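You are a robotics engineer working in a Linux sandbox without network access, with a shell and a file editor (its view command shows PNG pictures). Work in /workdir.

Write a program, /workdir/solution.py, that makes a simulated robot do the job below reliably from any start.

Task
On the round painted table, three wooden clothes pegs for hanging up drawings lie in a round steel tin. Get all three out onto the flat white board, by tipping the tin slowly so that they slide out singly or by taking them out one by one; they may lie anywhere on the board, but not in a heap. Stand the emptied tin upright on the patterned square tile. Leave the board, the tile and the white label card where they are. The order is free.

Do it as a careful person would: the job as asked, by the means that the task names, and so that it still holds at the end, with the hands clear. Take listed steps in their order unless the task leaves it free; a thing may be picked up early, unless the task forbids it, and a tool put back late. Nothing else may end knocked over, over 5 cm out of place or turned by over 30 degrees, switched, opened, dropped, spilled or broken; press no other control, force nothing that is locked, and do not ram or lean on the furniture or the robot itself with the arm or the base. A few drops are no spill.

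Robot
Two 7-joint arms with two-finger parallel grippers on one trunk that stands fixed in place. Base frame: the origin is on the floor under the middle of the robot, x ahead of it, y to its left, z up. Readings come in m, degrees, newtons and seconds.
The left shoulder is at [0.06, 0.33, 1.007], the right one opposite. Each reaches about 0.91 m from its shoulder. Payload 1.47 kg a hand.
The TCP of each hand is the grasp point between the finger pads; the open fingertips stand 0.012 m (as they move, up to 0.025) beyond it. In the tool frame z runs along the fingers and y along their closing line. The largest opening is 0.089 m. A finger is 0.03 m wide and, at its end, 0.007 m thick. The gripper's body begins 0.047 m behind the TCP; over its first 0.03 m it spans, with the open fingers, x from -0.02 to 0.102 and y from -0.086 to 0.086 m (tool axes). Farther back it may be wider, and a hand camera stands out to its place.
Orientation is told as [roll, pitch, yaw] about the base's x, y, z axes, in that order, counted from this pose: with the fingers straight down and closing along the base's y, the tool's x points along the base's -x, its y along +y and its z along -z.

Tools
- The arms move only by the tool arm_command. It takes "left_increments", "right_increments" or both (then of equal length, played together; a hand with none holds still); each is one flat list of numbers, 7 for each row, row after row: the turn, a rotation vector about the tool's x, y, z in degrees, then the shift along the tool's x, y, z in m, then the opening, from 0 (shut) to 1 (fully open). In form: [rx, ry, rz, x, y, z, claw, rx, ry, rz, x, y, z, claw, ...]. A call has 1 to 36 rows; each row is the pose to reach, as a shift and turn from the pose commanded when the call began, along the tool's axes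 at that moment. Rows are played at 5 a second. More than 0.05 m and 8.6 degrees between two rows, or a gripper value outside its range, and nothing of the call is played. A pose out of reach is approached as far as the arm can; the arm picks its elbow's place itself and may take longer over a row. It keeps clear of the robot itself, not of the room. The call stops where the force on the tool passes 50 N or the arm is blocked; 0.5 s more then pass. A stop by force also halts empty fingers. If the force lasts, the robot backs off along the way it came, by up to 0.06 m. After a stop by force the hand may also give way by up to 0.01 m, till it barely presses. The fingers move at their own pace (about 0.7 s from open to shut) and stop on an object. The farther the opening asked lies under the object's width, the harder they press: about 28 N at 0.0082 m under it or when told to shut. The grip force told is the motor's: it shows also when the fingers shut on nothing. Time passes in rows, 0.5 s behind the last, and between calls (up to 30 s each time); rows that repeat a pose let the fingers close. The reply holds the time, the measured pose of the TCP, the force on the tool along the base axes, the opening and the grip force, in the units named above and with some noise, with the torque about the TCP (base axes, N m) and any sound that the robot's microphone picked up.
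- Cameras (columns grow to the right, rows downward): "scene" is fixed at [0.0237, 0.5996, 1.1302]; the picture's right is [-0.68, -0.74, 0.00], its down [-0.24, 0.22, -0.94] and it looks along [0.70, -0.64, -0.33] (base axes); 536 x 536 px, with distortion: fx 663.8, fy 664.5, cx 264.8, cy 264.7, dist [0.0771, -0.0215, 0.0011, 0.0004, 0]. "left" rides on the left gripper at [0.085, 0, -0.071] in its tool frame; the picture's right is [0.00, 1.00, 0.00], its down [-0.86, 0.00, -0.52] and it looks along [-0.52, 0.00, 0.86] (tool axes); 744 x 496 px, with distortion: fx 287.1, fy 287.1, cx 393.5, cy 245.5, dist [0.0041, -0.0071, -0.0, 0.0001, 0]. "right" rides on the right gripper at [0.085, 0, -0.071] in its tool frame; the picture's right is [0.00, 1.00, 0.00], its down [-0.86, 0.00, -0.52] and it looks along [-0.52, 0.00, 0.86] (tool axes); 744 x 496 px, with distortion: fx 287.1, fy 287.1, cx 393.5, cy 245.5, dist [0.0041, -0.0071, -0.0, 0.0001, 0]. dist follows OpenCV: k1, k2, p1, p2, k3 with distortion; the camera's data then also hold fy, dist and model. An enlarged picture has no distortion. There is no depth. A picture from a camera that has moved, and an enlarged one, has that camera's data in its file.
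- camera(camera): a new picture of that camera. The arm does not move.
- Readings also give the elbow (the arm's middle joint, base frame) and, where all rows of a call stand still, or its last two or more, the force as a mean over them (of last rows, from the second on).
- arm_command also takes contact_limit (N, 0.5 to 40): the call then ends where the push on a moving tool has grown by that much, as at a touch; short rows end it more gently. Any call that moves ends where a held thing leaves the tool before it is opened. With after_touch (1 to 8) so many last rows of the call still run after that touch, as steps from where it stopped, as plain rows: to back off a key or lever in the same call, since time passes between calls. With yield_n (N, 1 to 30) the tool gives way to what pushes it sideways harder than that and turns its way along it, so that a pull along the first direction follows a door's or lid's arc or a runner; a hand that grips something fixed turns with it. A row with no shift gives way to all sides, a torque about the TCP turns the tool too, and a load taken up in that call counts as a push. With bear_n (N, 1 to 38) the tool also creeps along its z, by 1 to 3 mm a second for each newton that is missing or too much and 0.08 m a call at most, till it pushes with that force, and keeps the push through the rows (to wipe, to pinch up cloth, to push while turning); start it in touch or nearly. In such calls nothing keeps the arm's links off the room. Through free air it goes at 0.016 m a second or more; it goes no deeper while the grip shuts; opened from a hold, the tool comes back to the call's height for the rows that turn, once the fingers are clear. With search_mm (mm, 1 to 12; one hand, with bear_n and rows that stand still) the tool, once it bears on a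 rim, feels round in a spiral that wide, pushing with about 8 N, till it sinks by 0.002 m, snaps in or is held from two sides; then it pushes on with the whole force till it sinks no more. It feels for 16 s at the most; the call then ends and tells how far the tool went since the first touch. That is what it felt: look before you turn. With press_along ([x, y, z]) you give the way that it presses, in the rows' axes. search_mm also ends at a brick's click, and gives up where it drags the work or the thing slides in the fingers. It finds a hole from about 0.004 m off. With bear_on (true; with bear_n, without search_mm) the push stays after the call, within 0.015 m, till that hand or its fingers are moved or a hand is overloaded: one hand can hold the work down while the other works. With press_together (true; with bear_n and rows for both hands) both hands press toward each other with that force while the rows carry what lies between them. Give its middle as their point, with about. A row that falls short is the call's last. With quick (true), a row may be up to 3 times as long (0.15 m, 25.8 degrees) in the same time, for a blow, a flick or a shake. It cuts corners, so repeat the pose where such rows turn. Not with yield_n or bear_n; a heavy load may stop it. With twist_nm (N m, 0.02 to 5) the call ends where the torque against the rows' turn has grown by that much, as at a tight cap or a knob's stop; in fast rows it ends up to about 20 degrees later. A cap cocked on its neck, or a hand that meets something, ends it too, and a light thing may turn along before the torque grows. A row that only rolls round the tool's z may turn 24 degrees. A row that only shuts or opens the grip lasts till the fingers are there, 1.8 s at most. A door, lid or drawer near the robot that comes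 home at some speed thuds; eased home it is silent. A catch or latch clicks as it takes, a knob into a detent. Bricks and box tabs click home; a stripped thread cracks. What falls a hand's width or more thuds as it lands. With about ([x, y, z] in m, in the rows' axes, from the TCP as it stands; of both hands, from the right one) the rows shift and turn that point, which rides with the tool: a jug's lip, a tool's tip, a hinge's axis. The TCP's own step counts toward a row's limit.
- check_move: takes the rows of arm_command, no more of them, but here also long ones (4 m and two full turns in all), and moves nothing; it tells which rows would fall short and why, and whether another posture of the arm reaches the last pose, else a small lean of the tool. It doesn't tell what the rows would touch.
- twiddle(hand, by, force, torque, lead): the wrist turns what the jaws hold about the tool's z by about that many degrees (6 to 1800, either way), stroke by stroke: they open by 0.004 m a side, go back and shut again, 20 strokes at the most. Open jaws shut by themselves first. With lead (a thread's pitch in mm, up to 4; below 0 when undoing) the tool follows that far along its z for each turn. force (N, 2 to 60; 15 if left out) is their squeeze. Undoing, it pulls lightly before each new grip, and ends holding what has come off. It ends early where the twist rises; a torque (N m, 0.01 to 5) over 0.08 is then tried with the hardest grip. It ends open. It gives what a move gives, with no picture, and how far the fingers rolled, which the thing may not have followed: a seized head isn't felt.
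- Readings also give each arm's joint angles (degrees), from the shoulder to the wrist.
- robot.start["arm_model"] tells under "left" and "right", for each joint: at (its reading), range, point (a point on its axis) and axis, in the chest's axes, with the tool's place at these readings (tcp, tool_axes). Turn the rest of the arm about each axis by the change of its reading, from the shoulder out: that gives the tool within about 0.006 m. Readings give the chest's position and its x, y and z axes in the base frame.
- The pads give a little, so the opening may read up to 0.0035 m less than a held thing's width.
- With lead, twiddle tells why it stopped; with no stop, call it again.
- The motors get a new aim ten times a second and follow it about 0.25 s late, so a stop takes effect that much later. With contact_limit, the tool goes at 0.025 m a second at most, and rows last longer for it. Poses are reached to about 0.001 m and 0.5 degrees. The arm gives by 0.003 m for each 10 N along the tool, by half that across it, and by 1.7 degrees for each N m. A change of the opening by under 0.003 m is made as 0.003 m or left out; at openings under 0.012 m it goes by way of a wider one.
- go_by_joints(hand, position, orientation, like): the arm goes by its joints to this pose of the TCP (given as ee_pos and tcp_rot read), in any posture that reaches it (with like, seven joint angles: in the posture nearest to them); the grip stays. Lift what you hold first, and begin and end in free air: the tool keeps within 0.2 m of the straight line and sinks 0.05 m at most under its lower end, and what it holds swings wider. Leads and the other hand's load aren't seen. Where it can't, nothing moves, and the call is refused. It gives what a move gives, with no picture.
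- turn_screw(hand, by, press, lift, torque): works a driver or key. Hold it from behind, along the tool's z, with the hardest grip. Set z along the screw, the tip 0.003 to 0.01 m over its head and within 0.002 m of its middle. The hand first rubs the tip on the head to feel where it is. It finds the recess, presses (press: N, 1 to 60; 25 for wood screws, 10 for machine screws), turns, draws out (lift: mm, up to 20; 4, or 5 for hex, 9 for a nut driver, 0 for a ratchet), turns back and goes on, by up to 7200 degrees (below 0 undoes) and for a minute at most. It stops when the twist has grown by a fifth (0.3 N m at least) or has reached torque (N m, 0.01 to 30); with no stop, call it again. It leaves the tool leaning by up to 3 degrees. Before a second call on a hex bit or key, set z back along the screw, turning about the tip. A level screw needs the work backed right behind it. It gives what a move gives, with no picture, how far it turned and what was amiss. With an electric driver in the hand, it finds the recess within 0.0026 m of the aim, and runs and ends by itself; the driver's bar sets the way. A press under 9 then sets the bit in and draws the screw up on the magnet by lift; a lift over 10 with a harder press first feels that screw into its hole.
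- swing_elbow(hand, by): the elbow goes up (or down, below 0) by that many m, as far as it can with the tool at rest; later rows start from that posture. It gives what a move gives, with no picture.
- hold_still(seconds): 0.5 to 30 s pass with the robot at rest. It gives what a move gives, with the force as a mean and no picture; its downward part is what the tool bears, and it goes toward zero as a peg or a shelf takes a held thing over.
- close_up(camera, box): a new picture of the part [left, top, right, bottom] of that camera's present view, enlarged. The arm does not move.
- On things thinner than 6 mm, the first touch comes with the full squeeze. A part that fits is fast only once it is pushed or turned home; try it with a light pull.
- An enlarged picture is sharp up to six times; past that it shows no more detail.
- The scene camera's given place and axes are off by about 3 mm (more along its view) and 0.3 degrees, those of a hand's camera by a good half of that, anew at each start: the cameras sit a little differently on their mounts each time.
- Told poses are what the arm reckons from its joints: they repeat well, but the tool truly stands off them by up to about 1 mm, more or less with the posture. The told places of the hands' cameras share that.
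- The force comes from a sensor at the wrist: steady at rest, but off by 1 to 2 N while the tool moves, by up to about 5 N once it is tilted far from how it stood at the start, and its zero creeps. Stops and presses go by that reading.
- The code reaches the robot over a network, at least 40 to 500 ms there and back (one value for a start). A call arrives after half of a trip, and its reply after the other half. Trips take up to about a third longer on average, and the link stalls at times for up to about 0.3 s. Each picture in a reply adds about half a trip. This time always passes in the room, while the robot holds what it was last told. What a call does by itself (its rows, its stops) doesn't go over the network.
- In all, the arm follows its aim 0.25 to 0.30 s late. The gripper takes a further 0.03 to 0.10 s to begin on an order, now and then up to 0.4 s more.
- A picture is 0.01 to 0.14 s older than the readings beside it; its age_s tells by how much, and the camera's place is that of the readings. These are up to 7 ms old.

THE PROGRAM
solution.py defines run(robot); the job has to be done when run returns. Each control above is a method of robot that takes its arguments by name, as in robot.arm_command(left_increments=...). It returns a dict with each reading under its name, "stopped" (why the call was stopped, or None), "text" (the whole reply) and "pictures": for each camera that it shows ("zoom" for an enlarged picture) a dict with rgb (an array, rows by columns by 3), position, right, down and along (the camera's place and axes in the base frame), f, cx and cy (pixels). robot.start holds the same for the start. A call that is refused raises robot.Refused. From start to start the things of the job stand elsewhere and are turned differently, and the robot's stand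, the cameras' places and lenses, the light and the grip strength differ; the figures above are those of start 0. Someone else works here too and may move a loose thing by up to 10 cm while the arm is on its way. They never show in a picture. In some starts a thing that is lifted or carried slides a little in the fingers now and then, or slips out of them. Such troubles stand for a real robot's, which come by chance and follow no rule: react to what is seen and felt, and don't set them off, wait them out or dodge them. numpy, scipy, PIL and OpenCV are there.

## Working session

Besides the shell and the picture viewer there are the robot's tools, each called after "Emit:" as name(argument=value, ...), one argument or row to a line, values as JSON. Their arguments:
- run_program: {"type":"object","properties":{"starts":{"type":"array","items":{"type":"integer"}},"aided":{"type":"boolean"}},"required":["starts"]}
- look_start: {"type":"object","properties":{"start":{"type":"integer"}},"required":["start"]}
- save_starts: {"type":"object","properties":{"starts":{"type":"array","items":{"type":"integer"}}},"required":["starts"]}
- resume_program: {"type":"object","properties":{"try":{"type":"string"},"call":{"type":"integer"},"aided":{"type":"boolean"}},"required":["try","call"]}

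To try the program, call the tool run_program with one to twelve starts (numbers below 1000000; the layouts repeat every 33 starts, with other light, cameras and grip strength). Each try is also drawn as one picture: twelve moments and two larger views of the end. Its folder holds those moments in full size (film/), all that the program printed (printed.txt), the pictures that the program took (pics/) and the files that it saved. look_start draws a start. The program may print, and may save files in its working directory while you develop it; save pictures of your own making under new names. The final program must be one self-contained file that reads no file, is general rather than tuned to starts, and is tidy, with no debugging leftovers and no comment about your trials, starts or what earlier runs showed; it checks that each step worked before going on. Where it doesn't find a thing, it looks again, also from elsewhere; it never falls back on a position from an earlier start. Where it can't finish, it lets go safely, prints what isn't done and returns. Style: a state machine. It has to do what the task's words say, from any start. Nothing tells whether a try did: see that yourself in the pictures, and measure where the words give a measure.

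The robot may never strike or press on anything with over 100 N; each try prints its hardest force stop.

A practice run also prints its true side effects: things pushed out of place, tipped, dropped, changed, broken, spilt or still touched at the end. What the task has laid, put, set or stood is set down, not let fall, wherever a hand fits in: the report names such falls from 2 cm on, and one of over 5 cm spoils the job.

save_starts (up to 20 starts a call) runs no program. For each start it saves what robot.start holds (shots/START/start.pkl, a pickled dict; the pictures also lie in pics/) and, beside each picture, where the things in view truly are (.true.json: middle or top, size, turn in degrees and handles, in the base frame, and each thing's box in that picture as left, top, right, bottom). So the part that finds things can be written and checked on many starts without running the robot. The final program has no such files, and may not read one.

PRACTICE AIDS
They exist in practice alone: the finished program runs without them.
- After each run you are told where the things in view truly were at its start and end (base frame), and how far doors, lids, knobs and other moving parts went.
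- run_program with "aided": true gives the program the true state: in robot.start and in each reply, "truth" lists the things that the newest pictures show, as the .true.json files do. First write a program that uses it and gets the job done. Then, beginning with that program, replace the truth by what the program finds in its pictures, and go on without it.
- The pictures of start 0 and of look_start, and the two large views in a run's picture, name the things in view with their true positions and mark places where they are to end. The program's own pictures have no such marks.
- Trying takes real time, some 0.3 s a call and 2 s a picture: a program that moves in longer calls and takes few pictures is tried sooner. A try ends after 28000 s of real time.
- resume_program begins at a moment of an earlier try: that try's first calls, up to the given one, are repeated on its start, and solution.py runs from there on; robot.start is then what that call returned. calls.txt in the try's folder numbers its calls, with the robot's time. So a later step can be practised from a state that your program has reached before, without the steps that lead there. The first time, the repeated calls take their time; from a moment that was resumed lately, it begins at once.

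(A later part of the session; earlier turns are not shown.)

View /tmp/a.png

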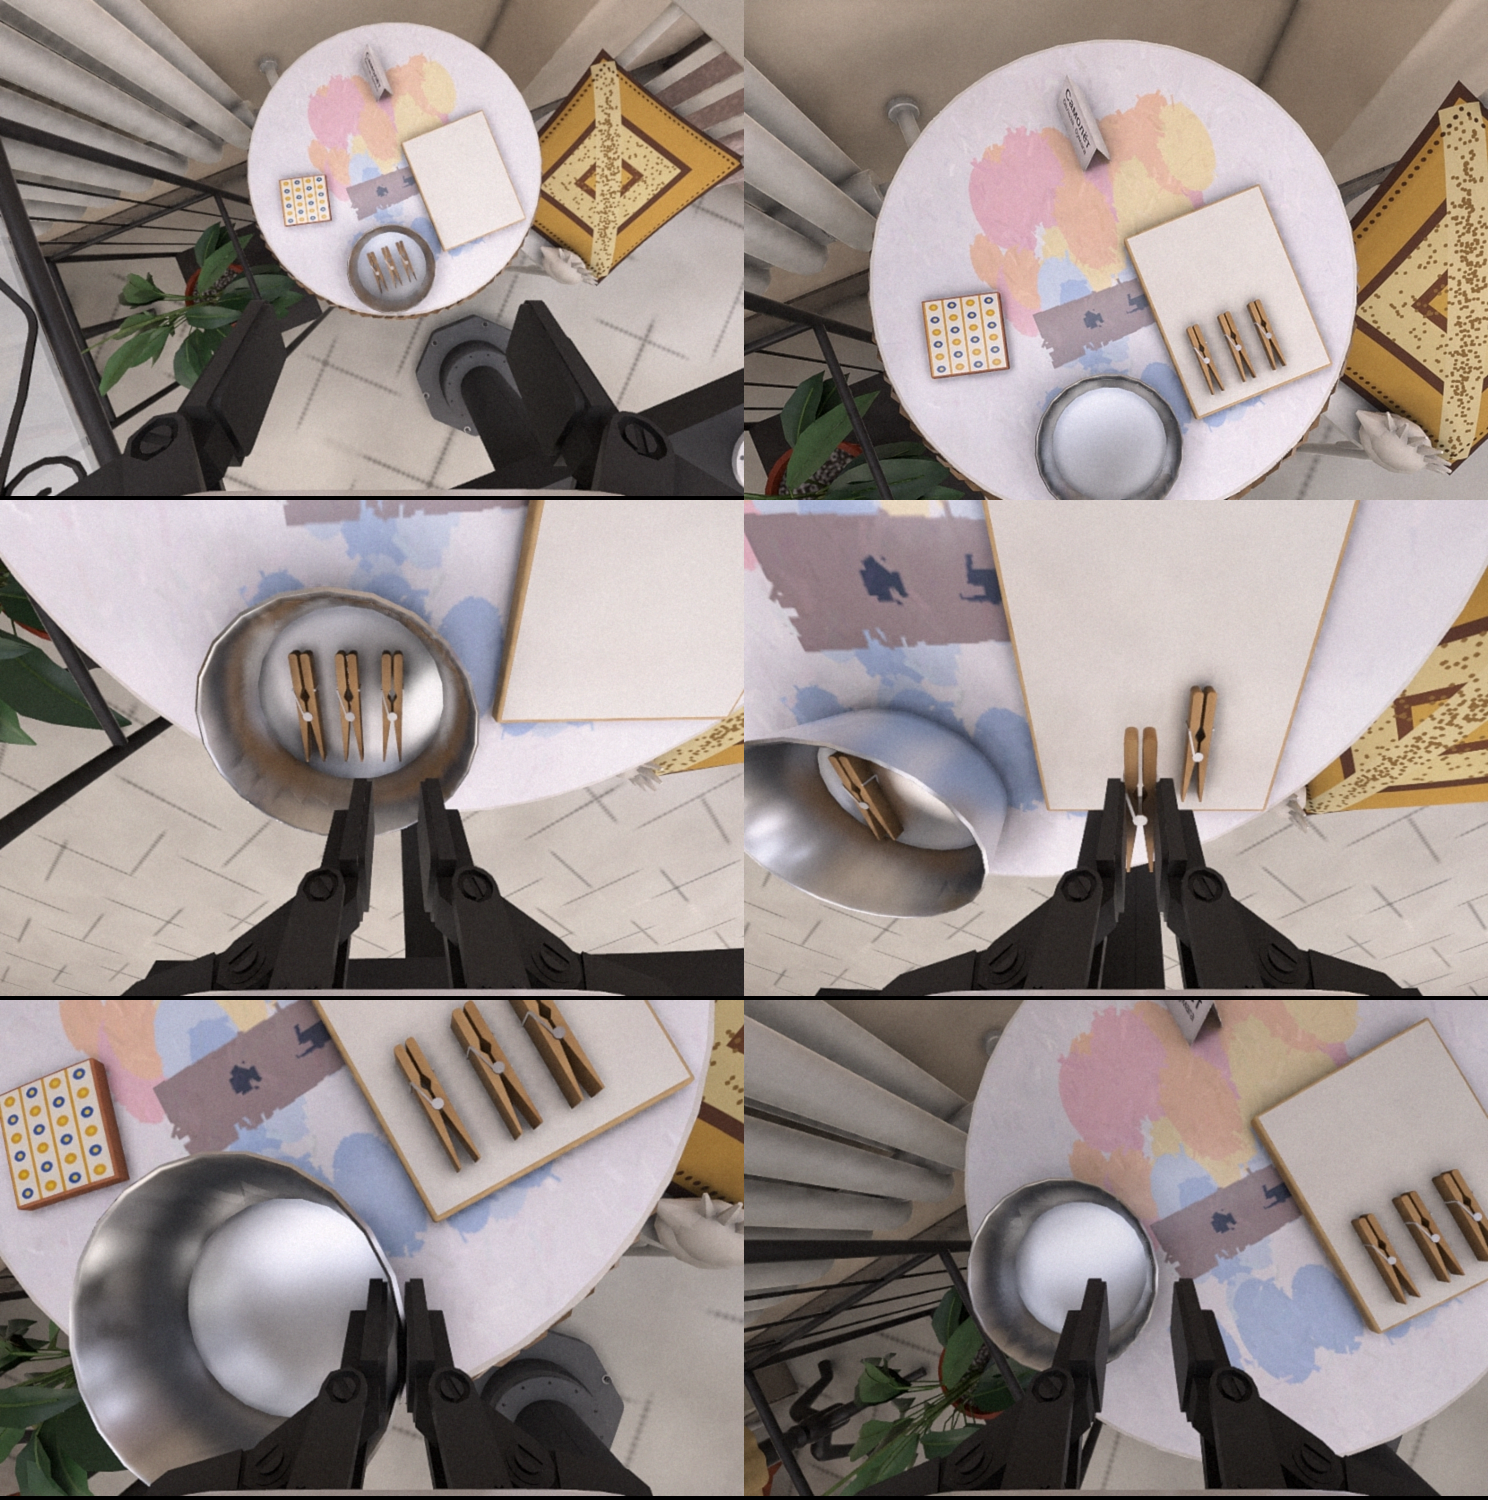

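```bash
mkdir -p /workdir/src; cd /workdir/src; cat > 10_head.py <<'E'
"""Take three clothes pegs out of a tin, lay them on a board, stand the tin on a tile.

One hand does the work. It surveys the table from above, picks the next job from what it
sees, looks again from close by before each grip and each set-down, and returns to the
survey after every job, so that whatever slipped or was moved is found and done again.
Lengths are in metres, angles in degrees, places in the base frame.
"""
from dataclasses import dataclass, replace
from itertools import product

import cv2
import numpy as np
from scipy import fft, ndimage, optimize
from scipy.spatial.transform import Rotation

# The things of the job.
TABLE_TOP, TABLE_RADIUS = 0.705, 0.243
BOARD_SIZE = (0.200, 0.150, 0.012)
TILE_SIZE = (0.080, 0.080, 0.008)
PEG_SIZE = (0.072, 0.012, 0.010)
PEG_COUNT = 3
TIN_HEIGHT, TIN_FLOOR, TIN_WALL = 0.050, 0.004, 0.003
TIN_RIM_RADIUS, TIN_FLOOR_RADIUS = 0.0685, 0.056
TIN_FLARE = 8.5

# The hand.
FULL_OPENING = 0.089
TIP_AHEAD = 0.026
FINGER_WIDTH = 0.030
FINGER_PROFILE = ((0.0, 0.007), (0.010, 0.007), (0.022, 0.011), (0.034, 0.013),
                  (0.046, 0.019), (0.058, 0.032))
CAMERA_IN_TOOL = np.array([0.085, 0.0, -0.071])
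TOOL_AT_ZERO = np.diag([-1.0, 1.0, -1.0])
TOOL_AHEAD = np.diag([1.0, -1.0, -1.0])
ROW_TIME, MOST_ROWS, ROW_TURN = 0.2, 36, 8.0
UP = np.array([0.0, 0.0, 1.0])


# ---------------------------------------------------------------- geometry

def unit(angle):
    return np.array([np.cos(np.radians(angle)), np.sin(np.radians(angle))])


def bearing(vector):
    return float(np.degrees(np.arctan2(vector[1], vector[0])))


def nearest_turn(angle, to, period=360.0):
    """The angle, changed by whole periods to lie nearest to another."""
    return to + (angle - to + period / 2) % period - period / 2


def distance(a, b):
    return float(np.hypot(a[0] - b[0], a[1] - b[1]))


@dataclass(eq=False)
class Block:
    """A flat box lying on a level surface: the board, the tile or a peg."""
    centre: np.ndarray
    yaw: float
    size: tuple
    foot: float = TABLE_TOP

    @property
    def top(self):
        return self.foot + self.size[2]

    @property
    def frame(self):
        return np.array([unit(self.yaw), unit(self.yaw + 90)])

    def outline(self, per_side=8):
        corners = np.array([[1, 1], [-1, 1], [-1, -1], [1, -1], [1, 1]]) * self.size[:2] / 2
        sides = [np.linspace(a, b, per_side, endpoint=False) for a, b in zip(corners, corners[1:])]
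        return self.centre + np.concatenate(sides) @ self.frame

    def gap(self, points):
        """How far points lie outside the outline, seen from above; negative inside."""
        local = (np.asarray(points)[..., :2] - self.centre) @ self.frame.T
        over = np.abs(local) - np.array(self.size[:2]) / 2
        return np.linalg.norm(np.maximum(over, 0), axis=-1) + np.minimum(over.max(axis=-1), 0)


@dataclass(eq=False)
class Tin:
    centre: np.ndarray
    foot: float = TABLE_TOP

    @property
    def top(self):
        return self.foot + TIN_HEIGHT

    @property
    def floor(self):
        return self.foot + TIN_FLOOR

    def radius(self, height):
        """The radius of the middle of the wall at a height."""
        return TIN_RIM_RADIUS - (self.top - height) * np.tan(np.radians(TIN_FLARE))

    def holds(self, point):
        return distance(point, self.centre) < TIN_FLOOR_RADIUS


@dataclass(eq=False)
class Pose:
    """The place of the shut fingertips and the attitude of the hand.

    The camera's side of the hand points along heading. Pitch leans the fingers that way,
    roll leans them to the left of it.
    """
    tip: np.ndarray
    heading: float
    pitch: float = 0.0
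    roll: float = 0.0

    @property
    def axes(self):
        lean = Rotation.from_euler("XY", [self.roll, self.pitch], degrees=True).as_matrix()
        return Rotation.from_euler("z", self.heading, degrees=True).as_matrix() @ TOOL_AHEAD @ lean

    @property
    def tcp(self):
        return self.tip - TIP_AHEAD * self.axes[:, 2]

    @classmethod
    def of_tool(cls, tcp, axes, heading_near):
        turn, roll, pitch = Rotation.from_matrix(TOOL_AHEAD @ axes).as_euler("ZXY", degrees=True)
        return cls(tcp + TIP_AHEAD * axes[:, 2], nearest_turn(-turn, heading_near), pitch, roll)

    def at_height(self, height):
        return replace(self, tip=np.array([*self.tip[:2], height]))

    def shifted(self, shift):
        return replace(self, tip=self.tip + np.pad(shift, (0, 3 - len(shift))))

    def toward(self, other, share):
        ends = zip(vars(self).values(), vars(other).values())
        return Pose(*(a + share * (b - a) for a, b in ends))
E
cat > 20_hand.py <<'E'


# ---------------------------------------------------------------- arm and hand

class Setback(Exception):
    """A step did not work out; the hand gets clear and the table is surveyed anew."""


class Arm:
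    """The kinematics of one arm, for choosing postures with the elbow held high."""
    LEAST_BEND, JOINT_MARGIN = 47.0, 8.0

    def __init__(self, start, side):
        model = start["arm_model"][side]
        chest, origin = np.array(start["chest axes"]).T, np.array(start["chest position"])
        self.rest = np.array(model["at"])
        self.limits = np.array(model["range"])
        self.points = np.array(model["point"]) @ chest.T + origin
        self.hinges = np.array(model["axis"]) @ chest.T
        self.hinges /= np.linalg.norm(self.hinges, axis=1, keepdims=True)
        self.tcp = chest @ model["tcp"] + origin
        self.tool = Rotation.from_matrix(chest @ np.array(model["tool_axes"]).T).as_matrix()
        self.shoulder = self.points[0, :2]
        self.swing_sign = np.sign(self.hinges[0, 2])
        self.inward = -np.sign(self.shoulder[1])

    def azimuth(self, point):
        return bearing(point[:2] - self.shoulder)

    def forward(self, joints):
        """The TCP, the tool's axes, and a point on and the axis of each joint."""
        turns = Rotation.from_rotvec(self.hinges * (joints - self.rest)[:, None], degrees=True)
        axes, shift, points, hinges = np.eye(3), np.zeros(3), [], []
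        for turn, point, hinge in zip(turns.as_matrix(), self.points, self.hinges):
            points.append(axes @ point + shift)
            hinges.append(axes @ hinge)
            shift, axes = shift + axes @ (point - turn @ point), axes @ turn
        return axes @ self.tcp + shift, axes @ self.tool, np.array(points), np.array(hinges)

    def posture(self, pose):
        """Joint angles with the elbow straight up, or None if the pose is not in easy reach."""
        azimuth, goal, goal_axes = self.azimuth(pose.tip), pose.tcp, pose.axes
        joints = np.array([azimuth, 30, 0, 100, 0, 50, azimuth - pose.heading], float)
        joints[[0, 6]] *= self.swing_sign
        free = [0, 1, 3, 4, 5, 6]
        for _ in range(40):
            tcp, axes, points, hinges = self.forward(joints)
            miss = np.r_[goal - tcp, 0.3 * Rotation.from_matrix(goal_axes @ axes.T).as_rotvec()]
            if np.linalg.norm(miss) < 3e-4:
                margin = np.minimum(joints - self.limits[:, 0], self.limits[:, 1] - joints).min()
                easy = margin > self.JOINT_MARGIN and joints[3] > self.LEAST_BEND
                return joints if easy else None
            jacobian = np.c_[np.cross(hinges, tcp - points), 0.3 * hinges][free].T
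            step = np.degrees(jacobian.T @ np.linalg.solve(jacobian @ jacobian.T + 1e-4 * np.eye(6), miss))
            joints[free] += step * min(1.0, 20 / np.abs(step).max())
        return None

    def reaches(self, *poses):
        return all(self.posture(pose) is not None for pose in poses)


class Hand:
    """Moves one hand and keeps its latest readings."""

    def __init__(self, robot, side):
        self.robot, self.side = robot, side
        self.arm = Arm(robot.start, side)
        self.claw = 1.0
        self.note(robot.start)
        self.aim = self.pose

    def note(self, reply):
        self.reply = reply
        tcp = np.array(reply[f"{self.side}_ee_pos"], float)
        turn = Rotation.from_euler("xyz", reply[f"{self.side}_tcp_rot"], degrees=True)
        self.pose = Pose.of_tool(tcp, turn.as_matrix() @ TOOL_AT_ZERO, self.arm.azimuth(tcp))
        self.joints = np.array(reply[f"{self.side}_joint angles"], float)
        self.opening = float(reply[f"{self.side}_gripper_width"])

    def play(self, poses, **options):
        """Go through poses, one a row; tells why the robot stopped, or None."""
        for first in range(0, len(poses), MOST_ROWS):
            part = poses[first:first + MOST_ROWS]
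            tcp, axes, rows = self.aim.tcp, self.aim.axes, []
            for pose in part:
                turn = Rotation.from_matrix(axes.T @ pose.axes).as_rotvec(degrees=True)
                rows += [*turn, *(axes.T @ (pose.tcp - tcp)), self.claw]
            self.note(self.robot.arm_command(**{f"{self.side}_increments": list(map(float, rows))}, **options))
            stopped = self.reply["stopped"]
            if not stopped and np.linalg.norm(self.pose.tip - part[-1].tip) > 0.008:
                stopped = "the arm fell short"
            self.aim = self.pose if stopped else part[-1]
            if stopped:
                return stopped
        return None

    def move(self, goal, speed=0.18, opening=None):
        """Ease through free air to a pose."""
        if opening is not None:
            self.claw = opening / FULL_OPENING
        start = self.aim
        turn = abs(goal.heading - start.heading) + abs(goal.pitch - start.pitch) + abs(goal.roll - start.roll)
        way = np.linalg.norm(goal.tip - start.tip)
        count = int(np.ceil(1.5 * max(way / (speed * ROW_TIME), turn / ROW_TURN, 0.5)))
        shares = np.arange(1, count + 1) / count
        stopped = self.play([start.toward(goal, s * s * (3 - 2 * s)) for s in shares])
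        if stopped:
            raise Setback(stopped)

    def lower(self, height, slow_from, push):
        """Sink straight down, slowly from a height on; tells whether the hand touched."""
        start = self.aim.tip[2]
        slow_from = min(slow_from, start)
        heights = np.r_[np.arange(start - 0.005, slow_from, -0.005), np.arange(slow_from, height, -0.0015), height]
        return bool(self.play([self.aim.at_height(h) for h in heights], contact_limit=push))

    def fingers(self, opening):
        self.claw = opening / FULL_OPENING
        self.play([self.aim])

    def swing(self, joints):
        """Go through free air to a posture, joint by joint."""
        tcp, axes, _, _ = self.arm.forward(np.array(joints, float))
        angles = Rotation.from_matrix(axes @ TOOL_AT_ZERO).as_euler("xyz", degrees=True)
        try:
            self.note(self.robot.go_by_joints(hand=self.side, position=tcp.tolist(), orientation=angles.tolist(),
                                              like=list(map(float, joints))))
        except self.robot.Refused as refusal:
            raise Setback(str(refusal)) from None
        if self.reply["stopped"]:
            self.aim = self.pose
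            raise Setback(self.reply["stopped"])
        self.aim = Pose.of_tool(tcp, axes, self.pose.heading)

    def load(self):
        """The weight that hangs on the tool, up to the sensor's zero."""
        self.note(self.robot.hold_still(seconds=0.5))
        return -self.reply[f"{self.side}_mean force"][2]

    def look(self, box=None):
        """A picture of the hand's camera, enlarged to a box if one is given."""
        if box is None:
            self.note(self.robot.camera(camera=self.side))
            return View(self.reply["pictures"][self.side], self)
        self.note(self.robot.close_up(camera=self.side, box=box))
        return View(self.reply["pictures"]["zoom"], self)
E
cat > 40_plan.py <<'E'


# ---------------------------------------------------------------- planning

@dataclass(eq=False)
class Scene:
    """Where the things were last seen."""
    table: np.ndarray = None
    board: Block = None
    tile: Block = None
    tin: Tin = None
    pegs: tuple = ()

    @property
    def travel_height(self):
        """The lowest height at which fingers or a held peg pass over everything."""
        return self.tin.top + 0.012

    def is_laid(self, peg):
        """Whether a peg lies well on the board and on no other peg."""
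        apart = all(other.gap(peg.outline()).min() > -0.002 for other in self.pegs if other is not peg)
        return apart and self.board.gap(peg.outline()).max() < -0.003

    def tin_is_stood(self):
        return self.tile is not None and distance(self.tin.centre, self.tile.centre) < 0.014


def finger_points(pose, opening):
    """Points on the outside of both fingers."""
    local = [(x * FINGER_WIDTH / 2, side * (opening / 2 + y), -up)
             for side in (-1, 1) for x in (-1, -0.5, 0, 0.5, 1)
             for up, y in ((0.0, 0.0), *FINGER_PROFILE)]
    return pose.tip + np.array(local) @ pose.axes.T


def room_for_fingers(scene, peg, points):
    """The least gap between finger points that come straight down and all but the peg."""
    gaps = [0.05]
    for block in (scene.board, scene.tile, *scene.pegs):
        if block is not None and block is not peg and block.top > peg.foot + 0.002:
            gaps += list(block.gap(points[points[:, 2] < block.top + 0.002]))
    tin = scene.tin
    low = points[points[:, 2] < tin.top + 0.003]
    radii = np.linalg.norm(low[:, :2] - tin.centre, axis=1)
    wall = tin.radius(low[:, 2]) - radii if tin.holds(peg.centre) else radii - TIN_RIM_RADIUS
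    return min(gaps + list(wall - TIN_WALL / 2))


def plan_peg_grip(scene, arm, peg, pitch):
    """The grip on a peg that leaves the fingers most room: its pose, opening and room."""
    heading = nearest_turn(peg.yaw, arm.azimuth(peg.centre), 180)
    best = None
    for roll, along in product((0, -10, 10), (0, -0.008, 0.008, -0.016, 0.016, -0.023, 0.023)):
        pose = Pose(np.array([*(peg.centre + along * unit(heading)), peg.foot]), heading, pitch, roll)
        for left, right in product((0.002, 0.0035, 0.006), repeat=2):
            opening = PEG_SIZE[1] + left + right
            grip = pose.shifted((left - right) / 2 * unit(heading + 90))
            points = finger_points(grip, opening)
            rise = (peg.foot - points[:, 2].min()) * UP
            room = min(room_for_fingers(scene, peg, points + rise), left, right)
            merit = room + 0.05 * (left + right) - 0.1 * abs(along) - 0.00015 * abs(roll)
            if best is None or merit > best[0]:
                best = merit, grip.shifted(rise), opening, room
    return best[1:]


def plan_peg_place(scene, arm, lying, to_come):
    """A free place on the board for the next peg, leaving the nearer ones for those to come."""
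    board = scene.board
    yaw = min((nearest_turn(board.yaw + turn, arm.azimuth(board.centre), 180) for turn in (0, 90)),
              key=lambda angle: abs(angle - arm.azimuth(board.centre)))
    steps = [np.arange(-side / 2, side / 2, 0.004) for side in board.size[:2]]
    centres = board.centre + np.array(list(product(*steps))) @ board.frame
    outlines = centres[:, None] + Block(np.zeros(2), yaw, PEG_SIZE).outline()
    cost = np.linalg.norm(centres - arm.shoulder, axis=1)
    cost += 20 * np.maximum(0.020 + board.gap(outlines).max(axis=1), 0)
    cost += 20 * np.maximum(TIN_RIM_RADIUS + 0.03 - np.linalg.norm(outlines - scene.tin.centre, axis=2).min(axis=1), 0)
    for peg in lying:
        cost += 20 * np.maximum(0.019 - peg.gap(outlines).min(axis=1), 0)
    for _ in range(to_come + 1):
        place = Block(centres[cost.argmin()], yaw, PEG_SIZE, board.top)
        cost += 20 * np.maximum(0.023 - place.gap(outlines).min(axis=1), 0)
    return place


def carried_to(grip, peg, place):
    """The pose in which a peg that was taken with a grip lies at a place."""
    held = replace(peg, yaw=grip.heading)
    offset = held.frame @ (grip.tip[:2] - peg.centre)
    tip = np.array([*(place.centre + offset @ place.frame), grip.tip[2] - peg.foot + place.foot])
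    return replace(grip, tip=tip, heading=place.yaw)


def rim_pinch(arm, tin, turn, pitch):
    """A pinch of the tin's wall near the shoulder, with the hand turned toward the robot's middle."""
    depth, side, lean = 0.028, -arm.inward, np.radians(pitch)
    heading = arm.azimuth(tin.centre) + arm.inward * turn
    ahead = (depth + FINGER_WIDTH / 2 * np.sin(lean)) * np.tan(lean) / 2
    across = tin.radius(tin.top - depth) - 0.001
    tip = tin.centre + ahead * unit(heading) - side * across * unit(heading + 90)
    return Pose(np.array([*tip, tin.top - depth]), heading, pitch, side * TIN_FLARE)


def plan_tin_pinch(scene, arm):
    """The most upright pinch that reaches both the tin and the tile: its turn and pitch, or None."""
    stood = Tin(scene.tile.centre, scene.tile.top)
    for style in ((90, 0), (55, 15), (45, 30), (40, 40)):
        pinches = [rim_pinch(arm, tin, *style) for tin in (scene.tin, stood)]
        if arm.reaches(*pinches, *(pinch.shifted(0.05 * UP) for pinch in pinches)):
            return style
    return None


def survey_pose(arm, table, number):
    """A pose in which the camera has the whole table in view; each number gives another."""
    aside, nearer, height = ((0, 0.12, 0.50), (0.12, 0.18, 0.46), (-0.06, 0.04, 0.48), (0.07, 0.24, 0.42))[number % 4]
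    azimuth = arm.azimuth(table)
    out = max(distance(table, arm.shoulder) - nearer, 0.46)
    camera = arm.shoulder + out * unit(azimuth) + arm.inward * aside * unit(azimuth + 90)
    heading = arm.azimuth(camera)
    pitch = 16 + np.degrees(np.arctan2((table - camera) @ unit(heading), height))
    axes = Pose(np.zeros(3), heading, pitch).axes
    return Pose.of_tool(np.array([*camera, TABLE_TOP + height]) - axes @ CAMERA_IN_TOOL, axes, heading)
E
cat > 50_job.py <<'E'


# ---------------------------------------------------------------- the state machine

class Job:
    """Each state is a method that does one step and returns the next state."""
    MOST_SURVEYS, MOST_BLIND_SURVEYS = 30, 4
    RAISED = TABLE_TOP + 0.38

    def __init__(self, robot):
        self.robot = robot
        self.hands = [Hand(robot, side) for side in ("left", "right")]
        self.hand = None
        self.scene = Scene()
        self.surveys = self.blind_surveys = 0
        self.peg = self.grip = self.pinch_style = None

    def run(self):
        state = self.get_ready
        while state:
            try:
                state = state()
            except Setback as setback:
                print(f"{state.__name__}: {setback}")
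                state = self.get_clear

    # -- getting ready

    def get_ready(self):
        views = [View(self.robot.start["pictures"][hand.side], hand) for hand in self.hands]
        self.scene.table = find_table(views)
        tin = find_tin(views, self.scene.table, TABLE_RADIUS)
        for hand in self.hands:
            hand.move(hand.aim.at_height(self.RAISED))
        self.hand = min(self.hands, key=lambda hand: distance(hand.arm.shoulder, tin.centre))
        return self.take_over

    def take_over(self):
        idle = next(hand for hand in self.hands if hand is not self.hand)
        idle.swing([0, -40, 0, 122, 0, 98, idle.joints[6]])
        hand = self.hand
        swing, twist = hand.arm.swing_sign * hand.arm.azimuth(self.scene.table), hand.joints[2]
        hand.swing([swing - twist, 0, twist, 90, 0, 90, hand.joints[6]])
        hand.swing(hand.arm.posture(survey_pose(hand.arm, self.scene.table, 0)))
        return self.survey

    # -- looking and choosing

    def survey(self):
        hand, scene = self.hand, self.scene
        self.surveys += 1
        pose = survey_pose(hand.arm, scene.table, self.blind_surveys)
        hand.move(pose, opening=FULL_OPENING)
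        posture = hand.arm.posture(pose)
        if posture is not None and np.abs(hand.joints - posture).max() > 12:
            hand.swing(posture)
        view = hand.look([220, 0, 570, 340])
        scene.table = find_table([view])
        scene.board = find_block(view, BOARD_SIZE, scene.table, TABLE_RADIUS)
        scene.tile = find_block(view, TILE_SIZE, scene.table, TABLE_RADIUS)
        scene.tin = find_tin([view], scene.table, TABLE_RADIUS)
        scene.pegs = find_pegs(view, scene, scene.table, TABLE_RADIUS)
        if self.surveys > 12:
            return None
        loose = [peg for peg in scene.pegs if not scene.is_laid(peg)]
        if loose:
            self.peg = min(loose, key=lambda peg: distance(peg.centre, scene.board.centre))
            return self.pick_peg
        if not scene.tin_is_stood():
            return self.pick_tin
        print("Done.")
        return None

    # -- pegs

    def plan_peg(self):
        scene, arm = self.scene, self.hand.arm
        lying = [peg for peg in scene.pegs if peg is not self.peg and scene.board.gap(peg.centre) < 0.01]
        place = plan_peg_place(scene, arm, lying, max(PEG_COUNT - len(lying) - 1, 0))
        for pitch in (0, 12, 24):
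            grip, opening, room = plan_peg_grip(scene, arm, self.peg, pitch)
            if arm.reaches(grip, carried_to(grip, self.peg, place)):
                print('plan', pitch, grip, opening, room, place)
                return grip, opening, place
        raise Setback("the peg is out of reach")

    def pick_peg(self):
        hand, scene = self.hand, self.scene
        grip, opening, self.place = self.plan_peg()
        for _ in range(3):
            above = grip
            hand.move(above.at_height(scene.travel_height + 0.03))
            view = hand.look()
            scene.tin = find_tin([view], scene.tin.centre, 0.12)
            scene.pegs = find_pegs(view, scene, self.peg.centre, 0.15)
            self.peg = min(scene.pegs, key=lambda peg: distance(peg.centre, self.peg.centre))
            grip, opening, self.place = self.plan_peg()
            if distance(grip.tip, above.tip) < 0.02 and abs(grip.heading - above.heading) < 15:
                break
        hand.move(grip.at_height(scene.travel_height), opening=opening)
        hand.lower(grip.tip[2] - 0.003, self.peg.top + 0.003, push=3)
        if hand.pose.tip[2] > grip.tip[2] + 0.005:
            raise Setback("the fingers met something above the peg's foot")
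        hand.aim = hand.aim
        hand.fingers(0.0)
        if not 0.008 < hand.opening < 0.016:
            raise Setback("the fingers did not shut on one peg")
        self.grip = hand.aim
        hand.move(self.grip.at_height(scene.travel_height), speed=0.1)
        return self.lay_peg

    def lay_peg(self):
        hand, scene = self.hand, self.scene
        goal = carried_to(self.grip, self.peg, self.place)
        hand.move(goal.at_height(scene.travel_height), speed=0.12)
        view = hand.look()
        scene.board = find_block(view, BOARD_SIZE, scene.board.centre, 0.12)
        hand.lower(goal.tip[2] - 0.004, goal.tip[2] + 0.006, push=2.5)
        print('set at', hand.pose.tip[2] - goal.tip[2])
        hand.fingers(0.024)
        hand.move(goal.at_height(scene.travel_height + 0.01))
        return self.survey

    # -- the tin

    def pick_tin(self):
        hand, scene = self.hand, self.scene
        for _ in range(3):
            self.pinch_style = plan_tin_pinch(scene, hand.arm)
            above = rim_pinch(hand.arm, scene.tin, *self.pinch_style)
            hand.move(above.at_height(scene.travel_height + 0.06))
            scene.tin = find_tin([hand.look()], scene.tin.centre, 0.12)
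            pinch = rim_pinch(hand.arm, scene.tin, *self.pinch_style)
            if distance(pinch.tip, above.tip) < 0.02:
                break
        print('pinch', self.pinch_style)
        hand.move(pinch.at_height(scene.travel_height), opening=0.03)
        empty = hand.load()
        if hand.lower(pinch.tip[2], pinch.tip[2], push=4):
            raise Setback("the fingers met the tin")
        hand.fingers(0.0)
        if not 0.002 < hand.opening < 0.014:
            raise Setback("the fingers did not shut on the wall")
        hand.move(pinch.shifted(0.024 * UP), speed=0.05)
        print('weight', hand.load() - empty)
        return self.stand_tin

    def stand_tin(self):
        hand, scene = self.hand, self.scene
        scene.tin = find_tin([hand.look()], scene.tin.centre, 0.03)
        goal = rim_pinch(hand.arm, Tin(scene.tile.centre, scene.tile.top), *self.pinch_style)
        hand.move(goal.at_height(hand.aim.tip[2]), speed=0.08)
        scene.tin = find_tin([hand.look()], scene.tile.centre, 0.03)
        hand.lower(goal.tip[2] - 0.005, goal.tip[2] + 0.008, push=3)
        print('set at', hand.pose.tip[2] - goal.tip[2])
        hand.fingers(0.028)
        hand.move(goal.at_height(scene.tile.top + TIN_HEIGHT + 0.015))
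        return self.survey

    def get_clear(self):
        hand = self.hand
        hand.fingers(0.024)
        hand.move(hand.aim.at_height(max(hand.aim.tip[2], TABLE_TOP + 0.09)))
        return self.survey


def run(robot):
    Job(robot).run()
E
cat > ../dev/truth_shim.py <<'E'


# ---- truth in place of vision
class View:
    count=0
    def __init__(self,picture,hand):
        import pickle,inspect
        self.truth=hand.reply['truth']; View.count+=1
        tag=[f.function for f in inspect.stack()[1:3]]
        pickle.dump(dict(picture={k:v for k,v in picture.items() if k!='rgb'},png=cv2.imencode('.png',picture['rgb'])[1],truth=self.truth,tcp=hand.pose.tcp,axes=hand.pose.axes,opening=hand.opening,tag=tag[1],side=hand.side),open(f'view{View.count:03d}.pkl','wb'))
        print('VIEW',View.count,tag[1],hand.reply['time'],[(t['name'][:3],t['centre'],t['yaw'],t['tilt']) for t in self.truth if t['name'].split()[-1] in('peg','bath','tile','panel','label')])
_last={}
def _get(views,name):
    f=[t for v in views for t in v.truth if t['name']==name]
    if f: _last[name]=f[0]
    return _last[name]
def find_table(views):
    if 'table' not in _last:
        b=_get(views,'primed panel'); a=b['yaw']-180
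        _last['table']=np.array(b['centre'][:2])+.065*unit(a)+.1*unit(a+90)
    return _last['table']
def find_tin(views,near,within):
    t=_get(views,'ultrasonic bath'); return Tin(np.array(t['centre'][:2]),t['centre'][2]-.025)
def find_block(view,size,near,within):
    t=_get([view],'primed panel' if size==BOARD_SIZE else 'painted tile'); return Block(np.array(t['centre'][:2]),t['yaw'],size)
def find_pegs(view,scene,near,within):
    p=[Block(np.array(t['centre'][:2]),t['yaw'],PEG_SIZE,t['foot_top_z'][0]) for t in view.truth if t['name']=='clothes peg']
    if within<.2: p+=[o for o in scene.pegs if scene.is_laid(o) and all(distance(o.centre,q.centre)>.01 for q in p)]
    return p
E
cat > ../dev/log_shim.py <<'E'


# ---- logging
_note=Hand.note
def _logged(self,reply):
    _note(self,reply)
    import inspect
    names=[f.function for f in inspect.stack()[1:5]]
    st=[n for n in names if hasattr(Job,n) and n not in('run','__init__')]
    extra=[l for l in reply['text'].split('\n') if ':' not in l or any(w in l for w in('sound','press','slid','left the'))]
    print(f"LOG {reply['time']:.1f} {self.side[0]} {st[0] if st else ''} {names[1] if names[0]=='play' else names[0]} tip={np.round(self.pose.tip,4).tolist()} hpr={np.round([self.pose.heading,self.pose.pitch,self.pose.roll],1).tolist()} q={self.joints.round(1).tolist()} F={reply[self.side+'_contact_force']} w={self.opening} g={reply[self.side+'_grip_force']} stop={(reply['stopped'] or '')[:110]} {extra}")
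Hand.note=_logged
E
cd ..; cat src/*.py dev/truth_shim.py dev/log_shim.py > solution.py; python3 -c "import solution"; df -h /workdir | tail -1
```

```text
/dev/vda        252G  1.6G   80G   2% /
```

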